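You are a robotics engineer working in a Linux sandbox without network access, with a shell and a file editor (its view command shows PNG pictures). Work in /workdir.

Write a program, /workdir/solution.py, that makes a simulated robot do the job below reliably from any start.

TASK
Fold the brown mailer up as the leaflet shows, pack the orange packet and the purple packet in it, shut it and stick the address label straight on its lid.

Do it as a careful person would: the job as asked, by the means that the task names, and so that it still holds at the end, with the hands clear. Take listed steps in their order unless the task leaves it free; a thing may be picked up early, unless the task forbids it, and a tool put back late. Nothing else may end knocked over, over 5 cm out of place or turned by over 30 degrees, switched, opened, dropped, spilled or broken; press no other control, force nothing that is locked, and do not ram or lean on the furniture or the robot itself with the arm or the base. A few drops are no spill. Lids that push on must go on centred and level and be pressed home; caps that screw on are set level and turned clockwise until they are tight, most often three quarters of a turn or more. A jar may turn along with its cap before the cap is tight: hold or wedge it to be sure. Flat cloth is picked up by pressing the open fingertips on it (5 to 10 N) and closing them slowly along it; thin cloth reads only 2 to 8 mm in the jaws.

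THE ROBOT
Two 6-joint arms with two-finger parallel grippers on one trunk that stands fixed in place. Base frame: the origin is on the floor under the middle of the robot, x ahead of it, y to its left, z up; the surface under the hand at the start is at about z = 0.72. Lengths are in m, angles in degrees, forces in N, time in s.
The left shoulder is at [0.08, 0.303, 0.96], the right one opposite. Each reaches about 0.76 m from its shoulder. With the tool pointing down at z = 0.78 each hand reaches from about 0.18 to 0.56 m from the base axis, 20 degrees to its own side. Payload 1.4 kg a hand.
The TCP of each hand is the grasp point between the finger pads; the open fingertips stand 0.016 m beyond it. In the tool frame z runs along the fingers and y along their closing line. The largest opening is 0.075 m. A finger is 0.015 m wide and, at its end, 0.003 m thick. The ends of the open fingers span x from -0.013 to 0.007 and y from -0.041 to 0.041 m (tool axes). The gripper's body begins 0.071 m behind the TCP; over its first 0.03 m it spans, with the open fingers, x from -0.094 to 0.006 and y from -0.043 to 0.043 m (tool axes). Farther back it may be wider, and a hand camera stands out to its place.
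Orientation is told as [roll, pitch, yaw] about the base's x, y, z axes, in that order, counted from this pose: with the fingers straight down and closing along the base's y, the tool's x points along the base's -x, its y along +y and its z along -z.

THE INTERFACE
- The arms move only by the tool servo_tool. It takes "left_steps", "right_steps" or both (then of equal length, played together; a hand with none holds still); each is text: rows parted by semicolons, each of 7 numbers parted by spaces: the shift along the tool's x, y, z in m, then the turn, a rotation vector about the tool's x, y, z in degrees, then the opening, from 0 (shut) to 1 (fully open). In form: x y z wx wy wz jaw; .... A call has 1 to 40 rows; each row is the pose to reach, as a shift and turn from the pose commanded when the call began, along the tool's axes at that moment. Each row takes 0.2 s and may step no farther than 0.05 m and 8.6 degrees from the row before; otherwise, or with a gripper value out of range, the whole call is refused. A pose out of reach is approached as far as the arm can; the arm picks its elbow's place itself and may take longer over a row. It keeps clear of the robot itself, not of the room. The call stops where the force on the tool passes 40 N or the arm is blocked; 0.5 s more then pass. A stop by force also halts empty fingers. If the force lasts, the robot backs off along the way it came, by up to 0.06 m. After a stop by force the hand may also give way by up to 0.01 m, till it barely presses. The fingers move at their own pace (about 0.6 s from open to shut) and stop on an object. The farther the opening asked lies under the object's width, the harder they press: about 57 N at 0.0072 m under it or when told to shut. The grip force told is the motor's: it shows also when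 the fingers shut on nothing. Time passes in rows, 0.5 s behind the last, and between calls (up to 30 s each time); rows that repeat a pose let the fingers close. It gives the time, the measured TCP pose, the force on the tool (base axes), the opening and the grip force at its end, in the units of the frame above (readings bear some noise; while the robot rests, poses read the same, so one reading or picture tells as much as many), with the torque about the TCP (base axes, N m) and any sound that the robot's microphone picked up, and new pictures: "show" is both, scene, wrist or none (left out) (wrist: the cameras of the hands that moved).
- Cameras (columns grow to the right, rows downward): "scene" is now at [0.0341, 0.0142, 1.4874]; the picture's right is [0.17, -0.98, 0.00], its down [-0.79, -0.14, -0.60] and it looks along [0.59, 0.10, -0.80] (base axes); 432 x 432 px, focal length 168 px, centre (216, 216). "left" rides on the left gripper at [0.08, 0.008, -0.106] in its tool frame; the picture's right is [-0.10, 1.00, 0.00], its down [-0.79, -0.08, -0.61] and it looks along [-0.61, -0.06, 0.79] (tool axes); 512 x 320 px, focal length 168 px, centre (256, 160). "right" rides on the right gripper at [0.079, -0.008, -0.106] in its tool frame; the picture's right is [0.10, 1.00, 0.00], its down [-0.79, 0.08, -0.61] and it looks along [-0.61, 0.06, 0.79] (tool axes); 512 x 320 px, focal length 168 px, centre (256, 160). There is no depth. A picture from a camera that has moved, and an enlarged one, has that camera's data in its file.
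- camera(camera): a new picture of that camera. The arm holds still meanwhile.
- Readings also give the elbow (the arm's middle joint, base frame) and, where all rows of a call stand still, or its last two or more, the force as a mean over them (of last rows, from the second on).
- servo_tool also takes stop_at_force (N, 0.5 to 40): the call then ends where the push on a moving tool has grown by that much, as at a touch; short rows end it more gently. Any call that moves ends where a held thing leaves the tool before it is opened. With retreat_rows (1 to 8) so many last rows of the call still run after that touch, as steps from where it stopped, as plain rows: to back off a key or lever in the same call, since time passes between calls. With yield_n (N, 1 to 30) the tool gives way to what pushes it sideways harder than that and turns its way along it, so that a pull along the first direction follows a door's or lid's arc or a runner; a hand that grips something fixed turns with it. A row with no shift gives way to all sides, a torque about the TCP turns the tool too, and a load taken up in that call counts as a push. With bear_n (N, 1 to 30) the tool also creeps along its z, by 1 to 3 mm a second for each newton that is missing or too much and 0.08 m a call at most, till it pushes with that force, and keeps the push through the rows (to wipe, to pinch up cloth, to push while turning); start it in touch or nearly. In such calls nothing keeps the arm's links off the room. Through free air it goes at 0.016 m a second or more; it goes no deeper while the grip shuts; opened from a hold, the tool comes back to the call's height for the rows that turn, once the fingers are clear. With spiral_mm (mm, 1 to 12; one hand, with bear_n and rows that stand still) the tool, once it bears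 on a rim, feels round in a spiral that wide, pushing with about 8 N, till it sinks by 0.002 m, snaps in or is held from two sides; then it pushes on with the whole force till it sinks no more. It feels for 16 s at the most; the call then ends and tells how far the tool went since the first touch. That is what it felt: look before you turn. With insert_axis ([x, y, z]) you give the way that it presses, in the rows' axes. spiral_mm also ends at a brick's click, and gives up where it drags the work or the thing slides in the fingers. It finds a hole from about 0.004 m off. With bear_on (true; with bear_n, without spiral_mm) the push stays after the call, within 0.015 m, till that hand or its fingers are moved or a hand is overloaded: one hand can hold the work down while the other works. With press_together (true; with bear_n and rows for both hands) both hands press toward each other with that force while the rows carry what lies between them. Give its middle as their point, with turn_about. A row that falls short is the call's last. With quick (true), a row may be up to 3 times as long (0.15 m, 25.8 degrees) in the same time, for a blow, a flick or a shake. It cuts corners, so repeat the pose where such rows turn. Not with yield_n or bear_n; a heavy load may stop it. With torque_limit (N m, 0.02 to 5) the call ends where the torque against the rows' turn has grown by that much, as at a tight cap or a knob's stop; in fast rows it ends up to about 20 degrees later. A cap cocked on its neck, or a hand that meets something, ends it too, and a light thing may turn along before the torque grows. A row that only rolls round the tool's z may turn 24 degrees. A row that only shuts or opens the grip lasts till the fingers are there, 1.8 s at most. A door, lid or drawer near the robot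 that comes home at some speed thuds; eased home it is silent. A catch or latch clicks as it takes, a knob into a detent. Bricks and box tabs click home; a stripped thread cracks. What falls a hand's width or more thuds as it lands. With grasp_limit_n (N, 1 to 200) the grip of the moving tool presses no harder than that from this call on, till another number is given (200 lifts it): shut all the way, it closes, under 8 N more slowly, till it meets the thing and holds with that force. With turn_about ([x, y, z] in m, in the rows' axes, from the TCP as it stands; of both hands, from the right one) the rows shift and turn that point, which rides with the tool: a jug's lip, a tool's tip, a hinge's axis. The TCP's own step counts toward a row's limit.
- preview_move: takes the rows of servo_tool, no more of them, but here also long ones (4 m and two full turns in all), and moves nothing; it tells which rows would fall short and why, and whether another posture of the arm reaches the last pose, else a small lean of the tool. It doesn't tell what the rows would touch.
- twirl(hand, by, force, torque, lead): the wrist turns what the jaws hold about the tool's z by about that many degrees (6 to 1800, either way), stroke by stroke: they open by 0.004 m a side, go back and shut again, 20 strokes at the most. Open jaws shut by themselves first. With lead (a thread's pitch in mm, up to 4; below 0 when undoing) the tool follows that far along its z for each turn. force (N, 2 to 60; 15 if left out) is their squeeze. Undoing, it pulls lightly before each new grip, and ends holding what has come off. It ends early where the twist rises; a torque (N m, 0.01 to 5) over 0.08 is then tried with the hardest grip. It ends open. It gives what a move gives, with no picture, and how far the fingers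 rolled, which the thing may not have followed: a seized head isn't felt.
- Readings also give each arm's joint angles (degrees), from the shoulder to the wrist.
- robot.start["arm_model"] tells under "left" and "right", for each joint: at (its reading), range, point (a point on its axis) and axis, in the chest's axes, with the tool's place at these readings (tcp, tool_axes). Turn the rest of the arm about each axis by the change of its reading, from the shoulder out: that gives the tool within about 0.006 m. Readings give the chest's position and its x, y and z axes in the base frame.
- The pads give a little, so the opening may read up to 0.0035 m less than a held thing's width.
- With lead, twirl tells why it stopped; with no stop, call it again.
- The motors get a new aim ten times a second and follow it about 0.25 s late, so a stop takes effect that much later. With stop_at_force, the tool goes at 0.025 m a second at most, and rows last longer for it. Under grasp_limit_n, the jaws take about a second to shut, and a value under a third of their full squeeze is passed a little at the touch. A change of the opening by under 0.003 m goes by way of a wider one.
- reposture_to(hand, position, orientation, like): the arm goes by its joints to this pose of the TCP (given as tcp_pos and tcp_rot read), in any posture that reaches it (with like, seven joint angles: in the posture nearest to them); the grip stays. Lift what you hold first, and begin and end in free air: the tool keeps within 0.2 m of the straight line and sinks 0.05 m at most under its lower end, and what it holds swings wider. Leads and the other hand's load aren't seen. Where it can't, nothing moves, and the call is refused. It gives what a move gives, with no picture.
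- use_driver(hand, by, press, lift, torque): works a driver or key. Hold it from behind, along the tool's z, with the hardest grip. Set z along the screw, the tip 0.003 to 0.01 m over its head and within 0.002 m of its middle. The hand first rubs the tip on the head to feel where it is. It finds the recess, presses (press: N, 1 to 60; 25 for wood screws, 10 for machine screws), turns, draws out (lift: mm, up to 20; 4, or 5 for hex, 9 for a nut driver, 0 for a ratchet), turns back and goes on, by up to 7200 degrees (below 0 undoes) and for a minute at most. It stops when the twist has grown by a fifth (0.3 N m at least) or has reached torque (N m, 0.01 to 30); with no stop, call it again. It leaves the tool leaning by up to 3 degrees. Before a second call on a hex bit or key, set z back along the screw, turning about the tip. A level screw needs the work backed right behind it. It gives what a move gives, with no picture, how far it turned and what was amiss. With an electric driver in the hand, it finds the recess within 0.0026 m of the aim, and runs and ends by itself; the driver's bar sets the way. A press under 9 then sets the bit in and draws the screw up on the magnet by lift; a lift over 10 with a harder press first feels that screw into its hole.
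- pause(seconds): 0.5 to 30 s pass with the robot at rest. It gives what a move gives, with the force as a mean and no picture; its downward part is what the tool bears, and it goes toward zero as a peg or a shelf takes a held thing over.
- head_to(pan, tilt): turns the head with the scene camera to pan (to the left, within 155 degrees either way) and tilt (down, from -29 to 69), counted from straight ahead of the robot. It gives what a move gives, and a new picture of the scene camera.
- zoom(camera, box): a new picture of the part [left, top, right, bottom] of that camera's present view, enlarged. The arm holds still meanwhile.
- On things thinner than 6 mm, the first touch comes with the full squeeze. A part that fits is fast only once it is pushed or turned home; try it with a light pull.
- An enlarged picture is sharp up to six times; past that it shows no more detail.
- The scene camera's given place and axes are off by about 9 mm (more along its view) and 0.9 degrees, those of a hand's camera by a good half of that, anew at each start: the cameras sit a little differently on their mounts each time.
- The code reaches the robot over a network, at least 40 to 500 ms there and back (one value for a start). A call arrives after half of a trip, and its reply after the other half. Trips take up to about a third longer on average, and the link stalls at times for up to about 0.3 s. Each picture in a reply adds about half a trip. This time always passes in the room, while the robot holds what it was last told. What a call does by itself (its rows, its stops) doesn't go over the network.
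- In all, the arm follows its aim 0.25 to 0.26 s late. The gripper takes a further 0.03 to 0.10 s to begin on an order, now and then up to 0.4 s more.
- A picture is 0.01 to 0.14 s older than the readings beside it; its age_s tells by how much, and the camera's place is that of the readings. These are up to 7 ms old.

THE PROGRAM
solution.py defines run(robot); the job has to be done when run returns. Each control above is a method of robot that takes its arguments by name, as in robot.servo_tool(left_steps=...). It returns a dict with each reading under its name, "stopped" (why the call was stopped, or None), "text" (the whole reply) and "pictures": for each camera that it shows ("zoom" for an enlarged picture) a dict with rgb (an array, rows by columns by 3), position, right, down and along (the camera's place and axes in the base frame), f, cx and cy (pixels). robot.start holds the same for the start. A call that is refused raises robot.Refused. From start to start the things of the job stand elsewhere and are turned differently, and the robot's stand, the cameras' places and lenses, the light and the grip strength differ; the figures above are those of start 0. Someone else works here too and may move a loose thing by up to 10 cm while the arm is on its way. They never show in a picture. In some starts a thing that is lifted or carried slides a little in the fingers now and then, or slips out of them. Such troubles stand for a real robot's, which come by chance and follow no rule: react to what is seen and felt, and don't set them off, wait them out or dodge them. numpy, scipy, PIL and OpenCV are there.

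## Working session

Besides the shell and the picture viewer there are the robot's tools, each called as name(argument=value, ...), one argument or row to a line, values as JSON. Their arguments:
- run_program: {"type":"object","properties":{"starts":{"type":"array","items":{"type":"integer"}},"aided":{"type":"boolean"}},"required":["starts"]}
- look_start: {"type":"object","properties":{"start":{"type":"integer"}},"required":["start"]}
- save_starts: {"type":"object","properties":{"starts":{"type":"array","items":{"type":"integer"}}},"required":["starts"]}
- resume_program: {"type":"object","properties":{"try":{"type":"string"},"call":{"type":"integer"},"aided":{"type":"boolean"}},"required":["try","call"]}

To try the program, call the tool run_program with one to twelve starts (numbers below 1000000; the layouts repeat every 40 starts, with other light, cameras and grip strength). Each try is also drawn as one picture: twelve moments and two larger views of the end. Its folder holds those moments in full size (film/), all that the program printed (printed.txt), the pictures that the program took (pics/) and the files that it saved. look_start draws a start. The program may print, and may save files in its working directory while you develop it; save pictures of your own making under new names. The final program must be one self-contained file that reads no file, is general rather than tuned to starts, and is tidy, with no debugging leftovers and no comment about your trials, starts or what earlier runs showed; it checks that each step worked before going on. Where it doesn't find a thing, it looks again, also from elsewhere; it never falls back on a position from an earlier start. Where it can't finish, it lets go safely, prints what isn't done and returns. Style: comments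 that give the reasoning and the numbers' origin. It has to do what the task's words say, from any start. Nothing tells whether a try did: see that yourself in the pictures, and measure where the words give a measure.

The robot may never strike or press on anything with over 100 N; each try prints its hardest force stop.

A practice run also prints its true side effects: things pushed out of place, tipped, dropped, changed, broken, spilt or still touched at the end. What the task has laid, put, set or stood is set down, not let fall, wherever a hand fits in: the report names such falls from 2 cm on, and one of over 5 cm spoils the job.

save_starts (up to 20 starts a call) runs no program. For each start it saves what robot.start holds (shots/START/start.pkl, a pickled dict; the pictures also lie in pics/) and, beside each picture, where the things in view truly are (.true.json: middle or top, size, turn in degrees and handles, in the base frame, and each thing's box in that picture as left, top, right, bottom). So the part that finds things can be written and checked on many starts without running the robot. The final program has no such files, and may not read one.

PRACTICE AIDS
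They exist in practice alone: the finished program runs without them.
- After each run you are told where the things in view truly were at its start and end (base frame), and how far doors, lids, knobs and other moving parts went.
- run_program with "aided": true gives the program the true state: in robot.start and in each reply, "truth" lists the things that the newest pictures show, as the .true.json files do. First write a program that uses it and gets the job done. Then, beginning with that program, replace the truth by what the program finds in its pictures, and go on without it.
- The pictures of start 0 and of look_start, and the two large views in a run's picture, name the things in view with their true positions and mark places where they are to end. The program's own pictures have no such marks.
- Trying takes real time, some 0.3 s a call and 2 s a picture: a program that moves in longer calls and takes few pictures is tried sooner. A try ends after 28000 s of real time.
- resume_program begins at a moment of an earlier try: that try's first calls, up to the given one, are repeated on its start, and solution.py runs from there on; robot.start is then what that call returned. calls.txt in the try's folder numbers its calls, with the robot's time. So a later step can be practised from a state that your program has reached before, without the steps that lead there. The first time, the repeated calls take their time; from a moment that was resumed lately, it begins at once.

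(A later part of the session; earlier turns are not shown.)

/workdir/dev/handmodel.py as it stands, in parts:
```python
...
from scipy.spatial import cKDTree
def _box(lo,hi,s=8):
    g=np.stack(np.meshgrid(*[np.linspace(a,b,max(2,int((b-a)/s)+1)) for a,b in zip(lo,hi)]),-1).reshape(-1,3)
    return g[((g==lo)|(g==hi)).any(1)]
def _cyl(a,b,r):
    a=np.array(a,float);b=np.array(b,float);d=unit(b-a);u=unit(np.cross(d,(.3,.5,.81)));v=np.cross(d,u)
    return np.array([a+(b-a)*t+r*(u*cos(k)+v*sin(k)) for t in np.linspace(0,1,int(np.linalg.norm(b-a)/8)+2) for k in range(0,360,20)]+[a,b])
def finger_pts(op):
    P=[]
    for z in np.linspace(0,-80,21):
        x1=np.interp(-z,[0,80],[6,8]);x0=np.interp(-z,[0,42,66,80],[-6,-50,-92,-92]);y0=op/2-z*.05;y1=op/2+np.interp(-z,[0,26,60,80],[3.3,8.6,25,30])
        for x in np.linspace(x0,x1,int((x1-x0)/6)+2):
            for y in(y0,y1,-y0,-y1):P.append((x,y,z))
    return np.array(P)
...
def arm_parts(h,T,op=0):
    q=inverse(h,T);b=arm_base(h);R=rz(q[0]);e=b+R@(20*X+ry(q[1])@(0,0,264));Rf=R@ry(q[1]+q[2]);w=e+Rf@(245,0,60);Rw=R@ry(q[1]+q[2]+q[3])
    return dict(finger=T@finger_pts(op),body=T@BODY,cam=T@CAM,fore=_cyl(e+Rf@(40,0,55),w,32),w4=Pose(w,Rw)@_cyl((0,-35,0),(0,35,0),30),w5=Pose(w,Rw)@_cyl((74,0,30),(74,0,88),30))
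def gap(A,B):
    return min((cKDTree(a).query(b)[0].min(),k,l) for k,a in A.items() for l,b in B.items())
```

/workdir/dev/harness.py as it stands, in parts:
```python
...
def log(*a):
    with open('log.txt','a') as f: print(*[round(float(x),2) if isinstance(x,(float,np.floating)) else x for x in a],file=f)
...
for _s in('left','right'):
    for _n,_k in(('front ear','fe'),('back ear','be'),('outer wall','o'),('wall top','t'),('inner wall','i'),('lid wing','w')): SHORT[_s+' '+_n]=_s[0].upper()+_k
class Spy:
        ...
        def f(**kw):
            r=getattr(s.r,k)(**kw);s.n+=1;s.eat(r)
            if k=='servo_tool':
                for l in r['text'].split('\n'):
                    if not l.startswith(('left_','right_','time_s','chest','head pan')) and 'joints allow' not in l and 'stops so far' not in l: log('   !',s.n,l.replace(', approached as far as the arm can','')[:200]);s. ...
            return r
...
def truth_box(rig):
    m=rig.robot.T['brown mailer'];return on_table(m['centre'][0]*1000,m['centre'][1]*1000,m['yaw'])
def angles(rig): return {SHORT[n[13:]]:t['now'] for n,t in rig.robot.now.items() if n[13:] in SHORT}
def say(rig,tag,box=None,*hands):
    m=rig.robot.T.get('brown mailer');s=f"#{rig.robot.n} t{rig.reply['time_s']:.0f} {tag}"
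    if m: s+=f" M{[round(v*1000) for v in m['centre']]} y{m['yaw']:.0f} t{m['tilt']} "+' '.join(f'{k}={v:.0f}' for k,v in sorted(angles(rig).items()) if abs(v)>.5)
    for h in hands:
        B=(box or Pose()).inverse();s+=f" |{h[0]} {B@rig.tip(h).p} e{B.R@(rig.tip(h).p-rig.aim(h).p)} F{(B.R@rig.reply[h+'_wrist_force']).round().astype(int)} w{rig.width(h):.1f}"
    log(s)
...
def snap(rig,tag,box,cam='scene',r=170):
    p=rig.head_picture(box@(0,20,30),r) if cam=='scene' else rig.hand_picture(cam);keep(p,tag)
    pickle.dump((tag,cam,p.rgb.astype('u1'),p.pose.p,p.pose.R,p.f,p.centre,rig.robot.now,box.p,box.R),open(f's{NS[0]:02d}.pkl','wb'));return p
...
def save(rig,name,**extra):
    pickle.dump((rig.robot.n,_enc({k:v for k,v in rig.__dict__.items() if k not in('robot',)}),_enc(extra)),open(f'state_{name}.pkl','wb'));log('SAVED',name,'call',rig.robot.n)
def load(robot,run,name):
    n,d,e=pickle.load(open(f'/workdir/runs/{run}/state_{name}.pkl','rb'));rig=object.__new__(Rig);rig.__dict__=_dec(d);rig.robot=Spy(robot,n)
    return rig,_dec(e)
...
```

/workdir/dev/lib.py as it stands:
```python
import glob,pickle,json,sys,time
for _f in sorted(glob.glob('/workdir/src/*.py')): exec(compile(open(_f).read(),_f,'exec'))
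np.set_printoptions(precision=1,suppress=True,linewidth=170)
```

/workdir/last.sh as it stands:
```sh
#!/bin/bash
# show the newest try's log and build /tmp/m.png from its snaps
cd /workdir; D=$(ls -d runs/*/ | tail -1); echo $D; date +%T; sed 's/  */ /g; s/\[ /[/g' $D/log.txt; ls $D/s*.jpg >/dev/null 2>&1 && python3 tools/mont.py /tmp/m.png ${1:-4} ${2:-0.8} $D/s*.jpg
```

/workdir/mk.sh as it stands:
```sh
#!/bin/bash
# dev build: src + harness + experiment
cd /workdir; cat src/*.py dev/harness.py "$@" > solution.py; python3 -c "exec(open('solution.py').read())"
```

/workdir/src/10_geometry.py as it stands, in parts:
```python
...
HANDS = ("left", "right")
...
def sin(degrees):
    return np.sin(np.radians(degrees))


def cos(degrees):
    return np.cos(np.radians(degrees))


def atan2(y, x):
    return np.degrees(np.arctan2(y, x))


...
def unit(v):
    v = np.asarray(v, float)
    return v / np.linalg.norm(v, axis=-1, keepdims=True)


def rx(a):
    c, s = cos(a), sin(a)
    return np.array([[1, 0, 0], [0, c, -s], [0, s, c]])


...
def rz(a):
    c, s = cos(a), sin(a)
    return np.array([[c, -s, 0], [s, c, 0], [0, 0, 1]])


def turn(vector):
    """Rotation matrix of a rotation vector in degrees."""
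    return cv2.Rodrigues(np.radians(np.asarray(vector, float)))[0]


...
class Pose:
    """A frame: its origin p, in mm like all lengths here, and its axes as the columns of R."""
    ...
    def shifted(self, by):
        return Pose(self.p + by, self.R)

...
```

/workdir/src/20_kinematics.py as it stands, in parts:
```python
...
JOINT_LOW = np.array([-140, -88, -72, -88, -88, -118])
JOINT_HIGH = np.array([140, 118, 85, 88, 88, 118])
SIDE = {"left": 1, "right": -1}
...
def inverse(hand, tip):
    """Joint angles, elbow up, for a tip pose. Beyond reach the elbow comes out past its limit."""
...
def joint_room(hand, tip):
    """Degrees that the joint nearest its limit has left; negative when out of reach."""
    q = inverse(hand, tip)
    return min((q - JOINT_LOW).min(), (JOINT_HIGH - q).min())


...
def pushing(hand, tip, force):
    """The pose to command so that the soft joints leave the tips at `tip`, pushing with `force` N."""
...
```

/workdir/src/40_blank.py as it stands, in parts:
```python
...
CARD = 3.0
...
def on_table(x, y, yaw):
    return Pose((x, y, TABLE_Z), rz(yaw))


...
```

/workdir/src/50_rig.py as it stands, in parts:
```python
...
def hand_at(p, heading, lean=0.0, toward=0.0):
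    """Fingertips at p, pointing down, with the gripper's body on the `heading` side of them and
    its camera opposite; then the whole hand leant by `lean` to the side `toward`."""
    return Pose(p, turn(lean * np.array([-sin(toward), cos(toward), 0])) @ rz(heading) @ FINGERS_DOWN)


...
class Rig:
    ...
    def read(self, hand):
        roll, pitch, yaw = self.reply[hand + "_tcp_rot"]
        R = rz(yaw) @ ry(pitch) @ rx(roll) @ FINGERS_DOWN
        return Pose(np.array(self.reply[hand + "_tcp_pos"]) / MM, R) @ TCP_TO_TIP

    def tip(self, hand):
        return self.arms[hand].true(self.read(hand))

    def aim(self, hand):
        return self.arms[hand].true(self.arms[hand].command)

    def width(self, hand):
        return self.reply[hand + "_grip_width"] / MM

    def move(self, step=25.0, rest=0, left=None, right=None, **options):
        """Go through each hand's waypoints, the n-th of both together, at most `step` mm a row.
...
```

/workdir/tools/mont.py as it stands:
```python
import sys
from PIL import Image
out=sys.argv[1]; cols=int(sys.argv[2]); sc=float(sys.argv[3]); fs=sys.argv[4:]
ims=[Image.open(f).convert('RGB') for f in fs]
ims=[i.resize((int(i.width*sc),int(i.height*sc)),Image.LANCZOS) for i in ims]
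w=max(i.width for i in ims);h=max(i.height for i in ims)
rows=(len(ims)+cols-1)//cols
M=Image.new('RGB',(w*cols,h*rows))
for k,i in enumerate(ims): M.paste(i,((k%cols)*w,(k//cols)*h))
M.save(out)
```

View /tmp/m.png

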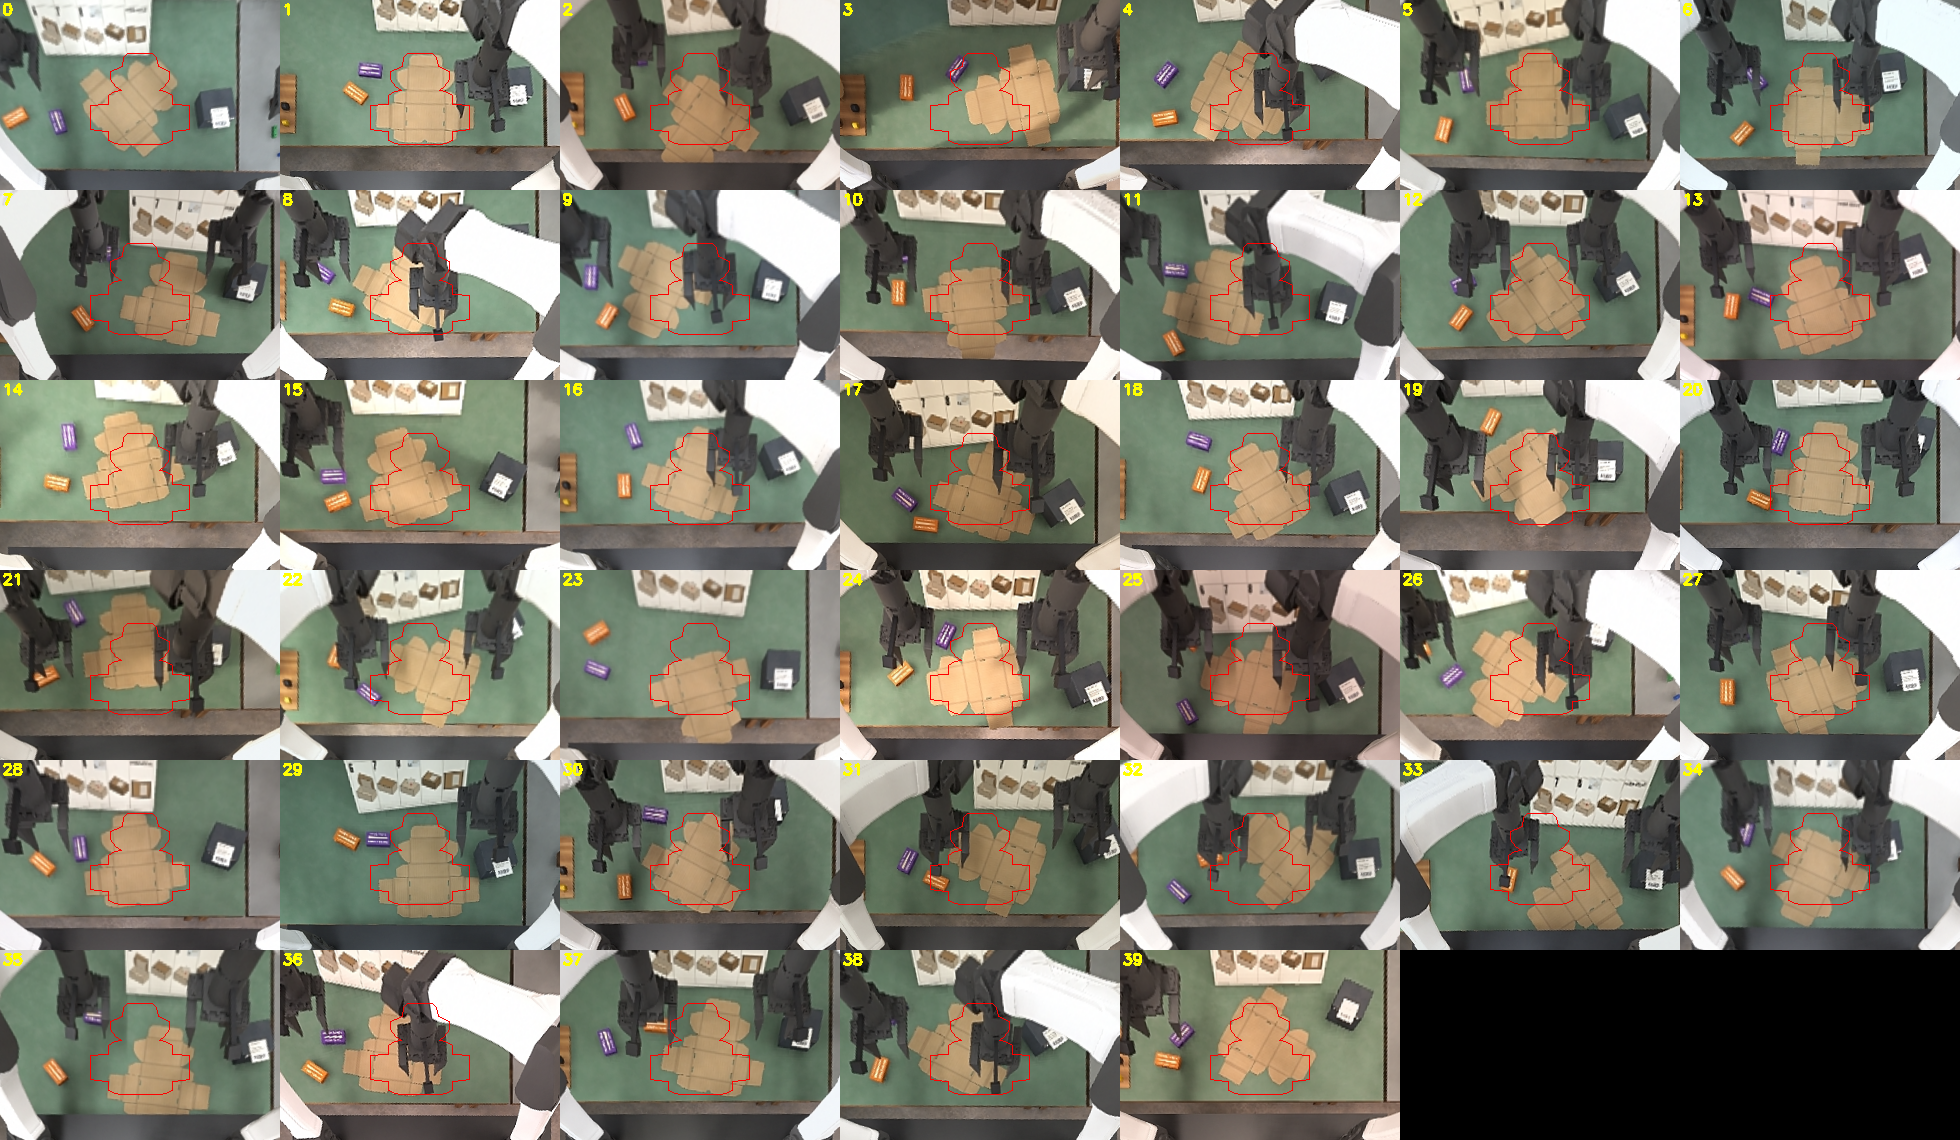

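```bash
cd /workdir && cat > src/45_panels.py <<'E'
# Every panel of the right half or the middle: its parent, a point of its crease on the flat
# blank, and the direction (degrees from x) in which it lies from that crease.
CREASES = {"front": ("floor", (0, -52.5), -90), "back": ("floor", (0, 52.5), 90),
           "lid": ("back", (0, 107.2), 90), "tuck": ("lid", (0, 209.2), 90),
           "front ear": ("front", (80, 0), 0), "back ear": ("back", (80, 0), 0), "wing": ("lid", (72, 0), 0),
           "outer": ("floor", (83.2, 0), 0), "top": ("outer", (138.2, 0), 0), "inner": ("top", (145.1, 0), 0)}


def folded(panel, angles):
    """Takes points of a panel from the flat blank to where the creases' `angles` put them."""
    if panel == "floor":
        return Pose()
    parent, point, direction = CREASES[panel]
    hinge = np.array([*point, CARD / 2])
    R = turn(angles.get(panel, 0) * np.array([sin(direction), -cos(direction), 0]))
    return folded(parent, angles) @ Pose(hinge - R @ hinge, R)


E
cat > dev/design.py <<'E'
exec(open('/workdir/dev/lib.py').read());exec(open('/workdir/dev/handmodel.py').read())
def _r(x0,x1,y0,y1): return [(x0,y0),(x1,y0),(x1,y1),(x0,y1)]
EAR=[(80,55.7),(127.8,59),(127.8,90),(102,103.7),(80,105.2)]
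POLY={'floor':_r(-83,83,-52.5,52.5),'front':_r(-80,80,-107.2,-52.5),'back':_r(-80,80,52.5,107.2),'lid':_r(-72,72,107.2,209.2),
 'tuck':[(-67,209.2),(67,209.2),(67,236),(61,251),(45,257.7),(-45,257.7),(-61,251),(-67,236)],'back ear':EAR,'front ear':[(x,-y) for x,y in EAR],
 'wing':[(72,110),(85,114),(98,124),(111,138),(117.5,153),(117.5,186),(72,202.5)],'outer':_r(83.2,138.2,-54,54),'top':_r(138.2,145.1,-50,50),'inner':[(145.1,-50),(197.7,-47),(200.7,-37),(200.7,37),(197.7,47),(145.1,50)]}
SDF={}
for k,P in POLY.items():
    m=np.ones((1400,1400),'u1');cv2.fillPoly(m,[np.rint(np.array(P)*2+700).astype('i4')],0);SDF[k]=cv2.distanceTransform(m,cv2.DIST_L2,5)/2
MID=('floor','front','back','lid','tuck')
def split(A):
    """keys may be prefixed 'L ' or 'R '"""
    return {s:{**{k:v for k,v in A.items() if k[1]!=' '},**{k[2:]:v for k,v in A.items() if k[:2]==s+' '}} for s in 'LR'}
def card_gap(pts,A,skip=()):
    out=(999,'');S=split(A)
    for k in POLY:
        for s in('R' if k in MID else 'LR'):
            n=k if k in MID else s+' '+k
            if n in skip or k in skip: continue
            q=folded(k,S[s]).inverse()@(pts*((-1,1,1) if s=='L' else 1));ij=np.clip(np.rint(q[:,:2]*2+700).astype(int),0,1399)
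            out=min(out,(np.hypot(SDF[k][ij[:,1],ij[:,0]],q[:,2]-1.5).min()-1.5,n))
    return out
BOXES=[on_table(x,y,-90) for x,y in((380,0),(335,50),(335,-50),(415,60),(415,-60))]
def check(P,A,boxes=BOXES,tip=14,skip=()):
    """P: hand->(pose in mailer frame, opening). Worst margins."""
    r={}
    def upd(k,v):
        v=v if isinstance(v,tuple) else (v,)
        r[k]=min(r.get(k,(999,)),v)
    for i,B in enumerate(boxes):
        parts={h:arm_parts(h,B@T,op) for h,(T,op) in P.items()}
        for h,(T,op) in P.items():
            q=inverse(h,B@T);m=np.minimum(q-JOINT_LOW,JOINT_HIGH-q);upd('q'+h[0],(m.min(),int(m.argmin()),i))
            a=np.vstack(list(parts[h].values()));upd('bar',np.linalg.norm(np.maximum(0,np.c_[a[:,0]-166,abs(a[:,2]-802)-53]),axis=1).min())
            if i==0:
                a=B.inverse()@a;a=a[(T.inverse()@a)[:,2]<-tip];upd('card'+h[0],card_gap(a,A,skip));upd('table',a[:,2].min())
        if len(P)==2 and i in(0,1): upd('hands',gap(*parts.values()))
    return r
def show(tag,r): print(tag,' '.join(f"{k}={v[0]:.0f}{'/'+','.join(map(str,v[1:])) if len(v)>1 else ''}" for k,v in r.items()))
def draw(P,A,tag='',B=BOXES[0],views=((0,90),(0,0),(90,0))):
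    ims=[];S=split(A)
    for az,el in views:
        V=(rz(az)@rx(90-el)).T;im=np.full((330,400,3),255,'u1');f=lambda p:np.rint((p-(0,20,110 if el<80 else 0))@V.T[:,:2]*(.9,-.9)+(200,190)).astype('i4')
        for k in POLY:
            for s in('R' if k in MID else 'LR'):
                cv2.polylines(im,[f((folded(k,S[s])@np.c_[POLY[k],np.full(len(POLY[k]),1.5)])*((-1,1,1) if s=='L' else 1))],True,(0,90,160),1)
        for h,(T,op) in P.items():
            for k,a in arm_parts(h,B@T,op).items():
                u=f(B.inverse()@a);u=u[(u>=0).all(1)&(u<(400,330)).all(1)];im[u[:,1],u[:,0]]=(255,0,0) if h=='left' else(0,0,220)
        cv2.putText(im,tag,(3,14),0,.5,(0,0,0),1);ims.append(im)
    return np.hstack(ims)
E
cat > /tmp/a.py <<'E'
exec(open('/workdir/dev/design.py').read())
# holder for back wall overbend, and front wall
import itertools
for name,As,y in(('back',[dict(back=114,lid=3),dict(back=114,lid=15)],-25),('front',[dict(back=90,front=114)],10)):
  R=[]
  for hd,ln,tw,x in itertools.product((90,110,135,160,180),(20,30,40,50),(270,300,330,360),(20,50)):
    T=hand_at((x,y,3),hd,ln,tw);rs=[check({'right':(T,0)},A,skip=('floor',)) for A in As]
    R.append((min(min(r['qr'][0],r['cardr'][0],r['bar'][0]) for r in rs),hd,ln,tw,x,rs[-1]))
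  for r in sorted(R,key=lambda r:-r[0])[:6]: show(f'{name} {r[1:5]}',r[5])
E
time python3 /tmp/a.py
```

```text
back (180, 40, 300, 20) qr=25/2,2 bar=14 cardr=13/tuck table=10
back (180, 40, 300, 50) qr=19/2,2 bar=14 cardr=13/tuck table=10
back (160, 40, 270, 20) qr=42/2,2 bar=9 cardr=1/lid table=10
back (160, 40, 270, 50) qr=35/2,2 bar=9 cardr=1/lid table=10
back (180, 30, 270, 20) qr=46/2,2 bar=29 cardr=1/tuck table=14
back (160, 50, 270, 20) qr=39/2,2 bar=0 cardr=8/front table=7
front (180, 30, 270, 20) qr=50/2,2 bar=59 cardr=0/front table=14
front (180, 30, 270, 50) qr=43/2,2 bar=59 cardr=0/front table=14
front (180, 20, 330, 20) qr=50/2,2 bar=117 cardr=0/tuck table=15
front (180, 20, 270, 20) qr=53/3,3 bar=93 cardr=-1/front table=16
front (180, 20, 270, 50) qr=50/2,2 bar=93 cardr=-1/front table=16
front (90, 30, 270, 20) qr=47/2,2 bar=17 cardr=-1/lid table=14
real	0m25.669s
user	0m25.603s
sys	0m0.160s
```

```bash
cd /workdir && cat > dev/e1.py <<'E'
def main(robot):
    rig,e=load(robot,'006_start1','cal');B=e['B']
    hr=lambda z,F=(0,0,0):pushing('right',B@hand_at((60,0,z),135,20,315),B.R@F)
    C=np.array([(a,b,0) for a in(-6,6) for b in(-3.3,3.3)])
    def hl(x,z,o,F=(0,0,0)):
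        hd,out,fr=o
        H=hand_at((0,0,0),hd,np.hypot(out,fr),atan2(-fr,-out));c=H@C
        return pushing('left',B@H.shifted((-x-c[:,0].max(),0,z-c[:,2].min())),B.R@F),0
    rig.move(right=[hr(40),hr(10)],left=[hl(210,120,(90,0,0))])
    rig.move(4,right=hr(0));rig.move(4,right=hr(0,(0,0,-18)));say(rig,'hold',B,*HANDS)
    f=5
    for o in((90,0,0),(90,0,15),(90,0,25),(90,0,35),(90,-12,0),(90,-22,0),(90,-12,25),(60,0,0),(60,8,15),(30,0,0),(30,15,10),(0,0,0),(0,12,0),(0,25,0),(120,0,0),(120,-10,18),(155,0,0),(155,-15,8),(155,10,0)):
        h=lambda x,z,F=(0,0,0):hl(x,z,o,F)
        if min(joint_room('left',h(x,z,F)[0]) for x,z,F in((208,30,(0,0,0)),(198,-3,(f,0,-3)),(195,20,(f,0,0))))<4: log(o,'no reach');continue
        rig.move(12,left=[h(208,30),h(208,6)])
        rig.move(6,left=[h(208,-3,(0,0,-3)),h(198,-3,(f,0,-3))]);p0=B.R.T@(rig.tip('left').p-h(198,0)[0].p);F0=B.R.T@rig.reply['left_wrist_force']
        rig.move(8,left=[h(86+112*cos(a),112*sin(a)-3,(f*cos(a),0,-f*sin(a))) for a in(6,12,18)])
        A=angles(rig);log(o,p0,F0.round(),[round(A.get(k,99)) for k in('Lo','Lt','Li')])
        rig.move(12,left=[h(212,30)])
    say(rig,'end')
E
./mk.sh dev/e1.py
```

```text
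(no output)
```

resume_program(
  try="006_start1",
  call=25,
  aided=true,
)

```text
start 1: the program ran to its end; ended at 201 s after 79 calls; force stops 0; side effects: ord mailer is still touched; ord mailer right side is still touched; picture: runs/015_start1/film.png
truly, at the start (base frame, m): brown mailer middle [0.414, -0.024, 0.721], turned -91.0 degrees; orange packet middle [0.505, 0.259, 0.728], turned 54.0 degrees; brown mailer inside top [0.418, -0.024, 0.723], turned -91.0 degrees; purple packet middle [0.601, 0.2, 0.728], turned 85.0 degrees; address label middle [0.459, -0.368, 0.795], turned -84.0 degrees; brown mailer right front ear middle [0.333, -0.125, 0.721], turned to -0.0 degrees (shut 90.0, open 0.0); pin cap middle [0.38, 0.535, 0.738], turned -47.0 degrees; brown mailer right wall top middle [0.412, -0.166, 0.721], turned to 0.0 degrees (shut 90.0, open 0.0); brown mailer right outer wall middle [0.412, -0.135, 0.721], turned to -0.0 degrees (shut 90.0, open 0.0); brown mailer right inner wall middle [0.411, -0.196, 0.721], turned to 0.0 degrees (shut 90.0, open 0.0); brown mailer front wall middle [0.334, -0.023, 0.721], turned to 0.0 degrees (shut 90.0, open 0.0); wooden hub middle [0.39, 0.615, 0.746], turned -118.0 degrees; axle cap middle [0.445, 0.534, 0.742], turned 81.0 degrees; brown mailer right back ear middle [0.491, -0.128, 0.721], turned to 0.0 degrees (shut 90.0, open 0.0); bobbin cradle middle [0.465, 0.58, 0.73], turned -90.0 degrees; brown mailer back wall middle [0.494, -0.025, 0.721], turned to -0.0 degrees (shut 90.0, open 0.0)
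truly, at the end (base frame, m): brown mailer middle [0.414, -0.023, 0.721], turned -91.0 degrees; orange packet middle [0.505, 0.259, 0.728], turned 54.0 degrees; brown mailer inside top [0.418, -0.024, 0.723], turned -91.0 degrees; purple packet middle [0.601, 0.2, 0.728], turned 85.0 degrees; brown mailer right outer wall middle [0.412, -0.134, 0.721], turned to 0.0 degrees (shut 90.0, open 0.0); brown mailer left inner wall middle [0.416, 0.149, 0.722], turned to -0.2 degrees (shut 90.0, open 0.0); brown mailer right wall top middle [0.412, -0.165, 0.721], turned to 0.1 degrees (shut 90.0, open 0.0); brown mailer right front ear middle [0.334, -0.125, 0.722], turned to 0.0 degrees (shut 90.0, open 0.0); brown mailer right back ear middle [0.491, -0.127, 0.722], turned to 0.0 degrees (shut 90.0, open 0.0); brown mailer left wall top middle [0.416, 0.118, 0.722], turned to -0.3 degrees (shut 90.0, open 0.0); brown mailer front wall middle [0.334, -0.022, 0.722], turned to 0.1 degrees (shut 90.0, open 0.0); brown mailer back wall middle [0.494, -0.025, 0.722], turned to 0.0 degrees (shut 90.0, open 0.0); brown mailer right inner wall middle [0.411, -0.196, 0.722], turned to -0.0 degrees (shut 90.0, open 0.0); brown mailer left outer wall middle [0.416, 0.088, 0.722], turned to 0.2 degrees (shut 90.0, open 0.0); brown mailer left back ear middle [0.494, 0.078, 0.722], turned to -0.0 degrees (shut 90.0, open 0.0); brown mailer left front ear middle [0.337, 0.081, 0.722], turned to -0.0 degrees (shut 90.0, open 0.0)
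truly, parts that move: brown mailer right front ear turns from 90 (shut) to 0 (open) degrees: -0 at the start, -0 to -0 on the way, 0 at the end; brown mailer right wall top turns from 90 (shut) to 0 (open) degrees: 0 at the start, 0 to 0.1 on the way, 0.1 at the end; brown mailer right outer wall turns from 90 (shut) to 0 (open) degrees: -0 at the start, -0 to -0 on the way, 0 at the end; brown mailer right inner wall turns from 90 (shut) to 0 (open) degrees: 0 at the start, 0 to 0 on the way, -0 at the end; brown mailer front wall turns from 90 (shut) to 0 (open) degrees: 0 at the start, 0 to 0.1 on the way, 0.1 at the end; brown mailer right back ear turns from 90 (shut) to 0 (open) degrees: 0 at the start, 0 to 0 on the way, 0 at the end; brown mailer back wall turns from 90 (shut) to 0 (open) degrees: -0 at the start, -0 to -0 on the way, 0 at the end; brown mailer left inner wall turns from 90 (shut) to 0 (open) degrees: 0 at the start, -0.2 to 8.5 on the way, -0.2 at the end
```

```bash
cd /workdir && ./last.sh 2 1.0
```

```text
runs/015_start1/
16:08:22
#28 t50 hold M[414, -24, 721] y-91 t0 |l [-212.3 0.3 120.6] e[1. 0.3 0.6] F[-1 -4 1] w0.1 |r [62.9 -5.1 -3.4] e[-13.6 19.9 14.1] F[2 0 29] w74.9
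(90, 0, 0) [2.7 0.5 -4. ] [-6. -6. 4.] [9, 8, 7]
(90, 0, 15) [2.9 -2.1 -3.4] [-4. 2. 4.] [9, 8, 8]
(90, 0, 25) [3.1 -4. -3.6] [-7. -6. 6.] [8, 8, 7]
(90, 0, 35) [-7.4 -6.4 -4.1] [-8. -7. 20.] [0, 0, 0]
(90, -12, 0) [1.8 0.7 -3.7] [-8. -3. 2.] [10, 8, 8]
(90, -22, 0) [1.9 1.5 -3.8] [-8. -5. 2.] [7, 9, 8]
(90, -12, 25) [3. -3.6 -3.6] [-6. -5. 6.] [8, 8, 7]
(60, 0, 0) [2.7 -0.7 -3.6] [-7. -6. 2.] [9, 8, 8]
(60, 8, 15) [5.5 -2.7 -3.4] [-5. -4. 3.] [0, 0, 0]
(30, 0, 0) [2. -1.5 -3.6] [-8. -5. 2.] [0, 0, 0]
(30, 15, 10) [9.1 -0.6 -2.1] [-3. -3. 4.] [0, 0, 0]
(0, 0, 0) [1.3 -1.2 -3.2] [-7. -3. 4.] [1, 1, 1]
(0, 12, 0) [1.4 -0.7 -3.3] [-6. 4. -0.] [11, 9, 8]
(0, 25, 0) [10.3 -0.9 -1.1] [-1. -4. 1.] [0, 0, 0]
(120, 0, 0) [2.5 0.7 -3.4] [-4. 0. 2.] [0, 1, 1]
(120, -10, 18) [2. -3.1 -3.3] [-7. -4. 2.] [10, 8, 7]
(155, 0, 0) [1.7 -0.3 -4. ] [-5. 4. 1.] [0, 0, 0]
(155, -15, 8) [1.2 -1.6 -3.7] [-8. -5. 3.] [10, 8, 7]
(155, 10, 0) [8. -1. -1.1] [0. 2. 0.] [0, 0, 0]
#104 t201 end M[414, -23, 721] y-91 t0 
```

```bash
cd /workdir
cat >> dev/design.py <<'E'
def worst(rs,W=dict(hands=.7,bar=1,table=3)):
    v=np.array([x[0]*W.get(k,1) for r in rs for k,x in r.items()]);return -3*np.log(np.exp(-np.clip(v,-200,200)/3).sum())
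def opt(fn,x0,sig,lo=None,hi=None,n=14,it=14,seed=0):
    """fn(x)->list of check results"""
    g=np.random.default_rng(seed);m=np.array(x0,float);s=np.array(sig,float);best=(worst(fn(m)),m)
    for _ in range(it):
        c=m+s*g.standard_normal((n,len(m)));c=np.clip(c,lo,hi) if lo is not None else c
        v=np.array([worst(fn(x)) for x in c]);o=np.argsort(-v)
        if v[o[0]]>best[0]: best=(v[o[0]],c[o[0]])
        e=np.vstack([c[o[:n//4]],best[1]]);s=.6*s+.4*np.sqrt(((e-m)**2).mean(0));m=e.mean(0)
    print('best',round(best[0],1),best[1].round());[show('  ',r) for r in fn(best[1])];return best[1]
def H(p,hd,lx,ly): return hand_at(p,hd,np.hypot(lx,ly),atan2(ly,lx))
E
python3 - <<'E'
s=open('/workdir/dev/handmodel.py').read()
s=s[:s.index('def gap')]+'''def gap(A,B):
    a,b=np.vstack(list(A.values())),np.vstack(list(B.values()));d,j=cKDTree(a).query(b,distance_upper_bound=70);i=d.argmin()
    if not np.isfinite(d[i]): return (70,)
    nm=lambda P,i:list(P)[np.searchsorted(np.cumsum([len(v) for v in P.values()]),i,'right')]
    return d[i],nm(A,j[i]),nm(B,i)
'''
s=s.replace('/8)+2) for k in range(0,360,20)','/16)+2) for k in range(0,360,30)').replace('def _box(lo,hi,s=8)','def _box(lo,hi,s=11)').replace('def finger_pts','import functools\n@functools.cache\ndef finger_pts').replace('int((x1-x0)/6)','int((x1-x0)/12)')
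open('/workdir/dev/handmodel.py','w').write(s)
E
cat > /tmp/a.py <<'E'
exec(open('/workdir/dev/design.py').read())
def front(v,back):
    R=(H((v[0],v[1],3),*v[2:5]),0)
    return [check({'right':R,'left':(H((v[5],-52.5-r*cos(a)-4,r*sin(a)),*v[6:9]),0)},dict(back=back,front=a),skip=('floor',)) for a,r in((113,42),)]
for back in(0,88):
  opt(lambda v:front(v,back),(50,10,170,25,0,-50,0,-20,0),(15,10,25,10,10,10,8,5,5),(0,-40,60,-10,-50,-70,-15,-28,-5),(68,40,230,60,30,-25,15,0,15))
def back(v,f):
    R=(H((v[0],v[1],3),*v[2:5]),0)
    return [check({'right':R},dict(back=114,lid=18,front=f),skip=('floor',))]
for f in(0,88):
  opt(lambda v:back(v,f),(40,-25,170,30,-25),(15,10,25,10,10),(0,-35,60,-10,-60),(68,40,230,60,30))
E
time python3 /tmp/a.py
```

```text
best 3.5 [ 47.  33. 134.  21.  -2. -50.   6.  -7.  -5.]
   qr=50/2,3 bar=77 cardr=18/back table=15 ql=48/3,4 cardl=3/front hands=26/w4,w5
best 2.4 [ 55.   8. 179.  42.  -5. -65.   6. -11.  -4.]
   qr=37/2,2 bar=78 cardr=8/R front ear table=10 ql=44/2,1 cardl=3/front hands=24/finger,finger
best 11.3 [ 33. -32. 195.  23. -28.]
   qr=21/2,2 bar=18 cardr=12/front table=11
best -1.1 [ 28. -24. 187.  31. -18.]
   qr=25/2,2 bar=58 cardr=-1/tuck table=11
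real	0m39.443s
user	0m30.639s
sys	0m0.253s
```

```bash
cd /workdir && cat > src/70_bench.py <<'E'
# --------------------------------------------------------------- the bench

def stance(heading, out=0.0, back=0.0):
    """A hand's axes over the mailer: see hand_at; it leans `out` toward +x and `back` toward +y."""
    return hand_at((0, 0, 0), heading, np.hypot(out, back), atan2(back, out)).R


def placed(point, axes, spot=(0, 0, 0)):
    """The hand pose with these axes that brings `spot`, in the tips' frame, to `point`."""
    return Pose(point - axes @ spot, axes)


def flank(side, depth):
    """A spot on the outer face of a shut finger, which is 3.3 mm thick and tapers by 1 in 5."""
    return np.array([0, side * (3.3 + 0.2 * depth), -depth])


def front_edge(depth):
    return np.array([6.0, 0, -depth])


class Bench:
    """Moves in the mailer's frame. They are written for the right hand and mirrored for the left."""

    def __init__(self, rig, box):
        self.rig, self.box = rig, box

    @staticmethod
    def mirrored(hand, pose):
        flip = -SIDE[hand]
        return Pose(pose.p * (flip, 1, 1), np.diag([flip, 1, 1]) @ pose.R @ np.diag([1, flip, 1]))

    def tip(self, hand):
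        return self.mirrored(hand, self.box.inverse() @ self.rig.tip(hand))

    def waypoint(self, hand, pose, opening=0.0, force=(0, 0, 0)):
        force = self.box.R @ (np.array(force) * (-SIDE[hand], 1, 1))
        return pushing(hand, self.box @ self.mirrored(hand, pose), force), opening

    def go(self, paths, step=25.0, **options):
        """`paths` gives each hand's waypoints: a pose (fingers shut), or (pose, opening[, force])."""
        return self.rig.move(step, **options, **{
            hand: [self.waypoint(hand, *(point if isinstance(point, tuple) else (point,))) for point in path]
            for hand, path in paths.items()})

    def feel_table(self, hand, pose):
        """How far above its expected place `pose` the hand meets the table."""
        self.go({hand: [pose.shifted(8 * Z), pose.shifted(-7 * Z)]}, 5)
        return self.tip(hand).p[2] - pose.p[2]

    def push_to(self, hand, pose, force, opening=0.0):
        """Lean on with the soft joints until the tips are really at `pose`."""
        way, lead = unit(force), 0.0
        for _ in range(5):
            short = (pose.p - self.tip(hand).p) @ way
            if short < 0.8:
                return
            lead += short
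            self.go({hand: [(pose.shifted(lead * way), opening, force)]}, 5)


E
cat > src/72_walls.py <<'E'
# ------------------------------------------------------ front and back walls

SPRING_BACK = 23.0                  # degrees that a crease gives back when it is let go
HOLD = (0, 0, -18)                  # N; the table's friction then bears the other hand's push
OTHER = {"left": "right", "right": "left"}


def raise_back_wall(bench, hand):
    """Lift the lid by its far edge, and swing it on until the back wall's crease has set upright."""
    holder, held = OTHER[hand], Pose((33, -30, CARD), stance(190, 23, -28))

    def on_edge(angle, depth, clear=0.0):
        # The lid's own crease bears 0.7 of the back wall's bend, which does not set it.
        wing = folded("wing", {"back": angle, "lid": 0.7 * min(angle, SPRING_BACK) * (clear == 0)})
        axes = stance(90, 12, np.interp(angle, (50, 100), (-25, -8)))
        return placed(wing @ (84, 199 + clear, CARD / 2), axes, front_edge(depth))

    start = on_edge(0, 2, 8)
    bench.go({holder: [held.shifted(60 * Z), held.shifted(12 * Z)], hand: [start.shifted(60 * Z), start.shifted(12 * Z)]})
    bench.go({holder: [held, (held, 0, HOLD)]}, 5)
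    level = bench.feel_table(hand, start) * Z
    dbg(bench, "felt", hand, holder)
    bench.go({hand: [start.shifted(level)] + [(on_edge(a, 2).shifted(level), 0, (-1, -f, 0))
                                              for a, f in ((0, 4), (4, 4), (12, 3.5), (23, 3), (36, 2.5), (50, 2))]}, 10)
    dbg(bench, "50", hand, holder, cam="scene")
    rest = 50 - SPRING_BACK
    bench.go({hand: [on_edge(50, 2, 15), on_edge(rest, 25, 12), on_edge(rest, 25, 1)]}, 15)
    dbg(bench, "seat", hand, holder)
    bench.go({hand: [(on_edge(a, 25), 0, (0, -2, 0)) for a in (35, 50, 65, 80, 95, 108)]}, 15)
    dbg(bench, "108", hand, holder)
    bench.push_to(hand, on_edge(90 + SPRING_BACK, 25), (0, -2, 0))
    dbg(bench, "113", hand, holder, cam="scene")
    bench.go({hand: [on_edge(95, 25), on_edge(80, 20, 1), on_edge(80, -15, 1).shifted(30 * X)]}, 15)
    dbg(bench, "off", hand, holder, cam="scene")


def raise_front_wall(bench, hand):
    holder, held = OTHER[hand], Pose((55, 8, CARD), stance(180, 40, -5))

    def on_wall(angle, radius, depth):
        point = folded("front", {"front": angle}) @ (58, -52.5 - radius, 0)
        return placed(point, stance(180, 13, np.interp(angle, (0, 90), (8, -4))), flank(-1, depth))

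    start = on_wall(0, 63, 0)
    bench.go({holder: [held.shifted(12 * Z)], hand: [start.shifted(60 * Z), start.shifted(12 * Z)]})
    bench.go({holder: [held, (held, 0, HOLD)]}, 5)
    level = bench.feel_table(hand, start) * Z
    dbg(bench, "felt", hand, holder)
    bench.go({hand: [start.shifted(level)] + [(on_wall(a, 54.7, 0).shifted(level), 0, (0, f, 0))
                                              for a, f in ((0, 7), (20, 8), (40, 7), (60, 5))]}, 8)
    dbg(bench, "60", hand, holder, cam="scene")
    rest = 60 - SPRING_BACK
    bench.go({hand: [on_wall(rest, 66, 0), on_wall(rest, 64, 18), on_wall(rest, 55, 14)]}, 12)
    dbg(bench, "seat", hand, holder)
    bench.go({hand: [(on_wall(a, r, d), 0, (0, 5, 0)) for a, r, d in ((55, 55, 14), (75, 55, 14), (90, 42, 0), (103, 42, 0))]}, 10)
    dbg(bench, "103", hand, holder)
    bench.push_to(hand, on_wall(90 + SPRING_BACK, 42, 0), (0, 5, -2))
    dbg(bench, "113", hand, holder, cam="scene")
    bench.go({hand: [on_wall(90, 42, 0), on_wall(70, 42, 0), on_wall(80, 80, 0)]}, 15)
    dbg(bench, "off", hand, holder, cam="scene")


E
cat >> dev/harness.py <<'E'
def dbg(bench,tag,*hands,cam=None,r=190):
    rig=bench.rig
    if cam:
        for c in cam.split(): snap(rig,tag,bench.box,c,r)
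    s=f"#{rig.robot.n} t{rig.reply['time_s']:.0f} {tag}";m=rig.robot.now.get('brown mailer')
    if m:
        d=bench.box.inverse()@truth_box(rig);s+=f" d[{d.p[0]:.0f} {d.p[1]:.0f} {d.yaw:.0f}]"+(f" tilt{m['tilt']}" if m['tilt'] else '')
    A=angles(rig);s+=' '+' '.join(f'{k}={v:.0f}' for k,v in sorted(A.items()) if abs(v-LASTA.get(k,0))>1);LASTA.update({k:v for k,v in A.items() if abs(v-LASTA.get(k,0))>1})
    I=lambda v:str(np.rint(v).astype(int))
    for h in hands:
        f=np.array((-SIDE[h],1,1));R=bench.box.R.T
        s+=f" |{h[0]} {bench.tip(h).p} e{I(f*(R@(rig.tip(h).p-rig.aim(h).p)))} F{I(f*(R@rig.reply[h+'_wrist_force']))}"+(f" w{rig.width(h):.1f}" if rig.width(h)>.5 else '')
    log(s)
LASTA={}
E
cat > dev/e1.py <<'E'
def main(robot):
    rig,e=load(robot,'006_start1','cal');bench=Bench(rig,e['B'])
    raise_back_wall(bench,'right')
    h=Pose((33,-30,20),stance(190,23,-28))
    bench.go({'left':[h],'right':[Pose((160,50,170),stance(90,12,-8)),Pose((160,-100,150),stance(135,12,-8))]})
    save(rig,'back',B=bench.box)
E
./mk.sh dev/e1.py
```

```text
(no output)
```

resume_program(
  try="006_start1",
  call=25,
  aided=true,
)

```text
start 1: the program ran to its end; ended at 75 s after 12 calls; force stops 0; side effects: none; picture: runs/016_start1/film.png
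truly, at the start (base frame, m): brown mailer middle [0.414, -0.024, 0.721], turned -91.0 degrees; orange packet middle [0.505, 0.259, 0.728], turned 54.0 degrees; brown mailer inside top [0.418, -0.024, 0.723], turned -91.0 degrees; purple packet middle [0.601, 0.2, 0.728], turned 85.0 degrees; address label middle [0.459, -0.368, 0.795], turned -84.0 degrees; brown mailer right front ear middle [0.333, -0.125, 0.721], turned to -0.0 degrees (shut 90.0, open 0.0); pin cap middle [0.38, 0.535, 0.738], turned -47.0 degrees; brown mailer right wall top middle [0.412, -0.166, 0.721], turned to 0.0 degrees (shut 90.0, open 0.0); brown mailer right outer wall middle [0.412, -0.135, 0.721], turned to -0.0 degrees (shut 90.0, open 0.0); brown mailer right inner wall middle [0.411, -0.196, 0.721], turned to 0.0 degrees (shut 90.0, open 0.0); brown mailer front wall middle [0.334, -0.023, 0.721], turned to 0.0 degrees (shut 90.0, open 0.0); wooden hub middle [0.39, 0.615, 0.746], turned -118.0 degrees; axle cap middle [0.445, 0.534, 0.742], turned 81.0 degrees; brown mailer right back ear middle [0.491, -0.128, 0.721], turned to 0.0 degrees (shut 90.0, open 0.0); bobbin cradle middle [0.465, 0.58, 0.73], turned -90.0 degrees; brown mailer back wall middle [0.494, -0.025, 0.721], turned to -0.0 degrees (shut 90.0, open 0.0)
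truly, at the end (base frame, m): brown mailer middle [0.411, -0.022, 0.722], turned -91.0 degrees; orange packet middle [0.505, 0.259, 0.728], turned 54.0 degrees; brown mailer inside top [0.415, -0.022, 0.723], turned -91.0 degrees; purple packet middle [0.601, 0.2, 0.728], turned 85.0 degrees; address label middle [0.459, -0.368, 0.795], turned -84.0 degrees; brown mailer front wall middle [0.331, -0.02, 0.722], turned to 0.1 degrees (shut 90.0, open 0.0); brown mailer left front ear middle [0.334, 0.083, 0.722], turned to 0.0 degrees (shut 90.0, open 0.0); brown mailer left outer wall middle [0.413, 0.089, 0.722], turned to 0.0 degrees (shut 90.0, open 0.0); brown mailer left wall top middle [0.413, 0.12, 0.722], turned to -0.0 degrees (shut 90.0, open 0.0); brown mailer back wall middle [0.491, -0.023, 0.722], turned to 0.0 degrees (shut 90.0, open 0.0); brown mailer left back ear middle [0.491, 0.08, 0.722], turned to 0.0 degrees (shut 90.0, open 0.0); brown mailer left inner wall middle [0.414, 0.151, 0.722], turned to -0.0 degrees (shut 90.0, open 0.0); brown mailer right front ear middle [0.331, -0.123, 0.722], turned to 0.0 degrees (shut 90.0, open 0.0); brown mailer right outer wall middle [0.409, -0.133, 0.722], turned to 0.0 degrees (shut 90.0, open 0.0); brown mailer right back ear middle [0.488, -0.126, 0.722], turned to 0.0 degrees (shut 90.0, open 0.0); brown mailer right wall top middle [0.409, -0.163, 0.722], turned to -0.0 degrees (shut 90.0, open 0.0)
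truly, parts that move: brown mailer right front ear turns from 90 (shut) to 0 (open) degrees: -0 at the start, -0 to -0 on the way, 0 at the end; brown mailer right wall top turns from 90 (shut) to 0 (open) degrees: 0 at the start, 0 to 0 on the way, -0 at the end; brown mailer right outer wall turns from 90 (shut) to 0 (open) degrees: -0 at the start, -0 to -0 on the way, 0 at the end; brown mailer right inner wall turns from 90 (shut) to 0 (open) degrees: 0 at the start, 0 to 0 on the way, -0 at the end; brown mailer front wall turns from 90 (shut) to 0 (open) degrees: 0 at the start, 0 to 0.1 on the way, 0.1 at the end; brown mailer right back ear turns from 90 (shut) to 0 (open) degrees: 0 at the start, 0 to 0 on the way, 0 at the end; brown mailer back wall turns from 90 (shut) to 0 (open) degrees: -0 at the start, -0 to -0 on the way, 0 at the end; brown mailer left inner wall turns from 90 (shut) to 0 (open) degrees: 0 at the start, 0 to 0 on the way, -0 at the end
```

```bash
cd /workdir && ./last.sh 3 1.0
```

```text
runs/016_start1/
16:11:13
#28 t53 felt d[-5 -2 0] |r [83.6 213.6 -1.4] e[0 0 3] F[1 -6 5] |l [39. -34.3 -3.4] e[-27 39 30] F[3 -5 26]
#30 t58 50 d[-5 -2 0] |r [81.2 121.9 120.8] e[0 0 -1] F[-2 8 0] |l [39. -34.2 -3.3] e[-27 39 30] F[2 -6 25]
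#31 t62 seat d[-5 -2 0] |r [78.7 197.6 46.3] e[-1 -2 -3] F[-3 11 -2] |l [39. -34.2 -3.3] e[-27 39 30] F[2 -6 26]
#32 t66 108 d[-5 -2 0] |r [81.3 -15.4 103.3] e[1 1 -2] F[-1 5 0] |l [39. -34.1 -3.2] e[-27 40 30] F[2 -6 26]
#34 t68 113 d[-5 -2 0] |r [81.5 -28.6 97.6] e[1 0 -1] F[-2 5 -1] |l [39. -34.1 -3.2] e[-27 40 30] F[2 -7 26]
#36 t72 off d[-5 -2 0] |r [116.4 82.9 161.9] e[-1 3 -1] F[-2 6 0] |l [39. -34. -3.2] e[-27 40 30] F[2 -6 25]
SAVED back call 37
```

View /tmp/m.png

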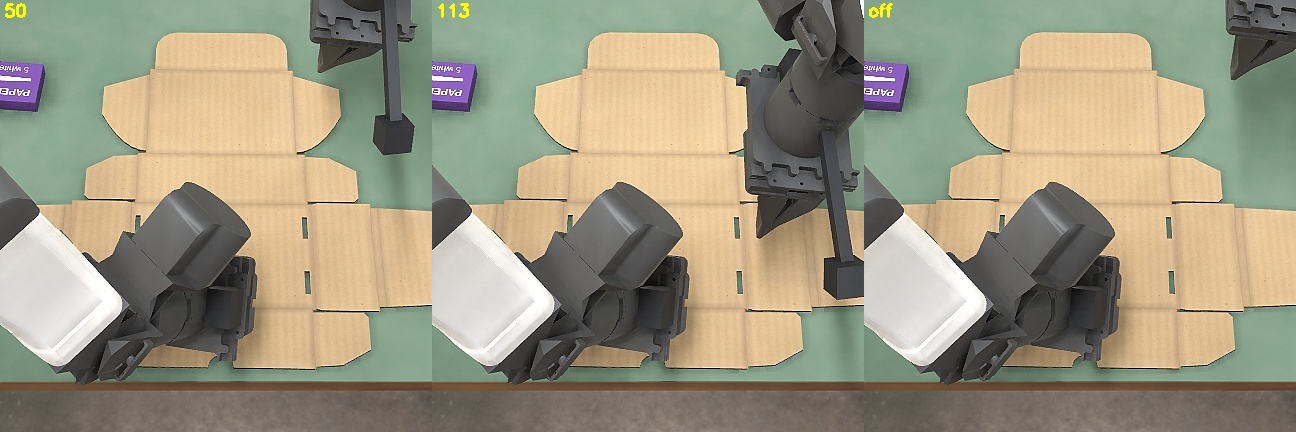

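```bash
cd /workdir && python3 - <<'E'
s=open('src/70_bench.py').read()
a=s.index('    def feel_table');b=s.index('    def push_to')
s=s[:a]+'''    def hold_down(self, hand, pose, opening=0.0):
        """Pin the mailer to the table. The tips bear first, so that leaning on does not drag it."""
        self.go({hand: [(pose.shifted(-6 * Z), opening), (pose.shifted(-10 * Z), opening, (0, 0, -13))]}, 5)

    def feel_edge(self, hand, pose, force):
        """Feel for the table, then along it for the edge expected at `pose`; returns how far off they are."""
        way = unit(force)
        self.go({hand: [pose.shifted(6 * Z - 9 * way), pose.shifted(-8 * Z - 9 * way)]}, 5)
        level = (self.tip(hand).p - pose.p) * Z
        self.go({hand: [pose.shifted(level - 9 * way), (pose.shifted(level + 4 * way), 0, force)]}, 6)
        return level + way * ((self.tip(hand).p - pose.p) @ way)

'''+s[b:]
open('src/70_bench.py','w').write(s)
s=open('src/72_walls.py').read()
s=s.replace('''    bench.go({holder: [held, (held, 0, HOLD)]}, 5)
    level = bench.feel_table(hand, start) * Z
    dbg(bench, "felt", hand, holder)
    bench.go({hand: [start.shifted(level)] + [(on_edge''','''    bench.hold_down(holder, held)
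    level = bench.feel_edge(hand, on_edge(0, 2), (-1, -4, 0))
    log(level);dbg(bench, "felt", hand, holder,cam=hand)
    bench.go({hand: [(on_edge''')
s=s.replace('''    bench.go({holder: [held, (held, 0, HOLD)]}, 5)
    level = bench.feel_table(hand, start) * Z
    dbg(bench, "felt", hand, holder)
    bench.go({hand: [start.shifted(level)] + [(on_wall''','''    bench.hold_down(holder, held)
    level = bench.feel_edge(hand, on_wall(0, 54.7, 0), (0, 6, 0))
    log(level);dbg(bench, "felt", hand, holder,cam=hand)
    bench.go({hand: [(on_wall''')
open('src/72_walls.py','w').write(s)
E
./mk.sh dev/e1.py
```

```text
(no output)
```

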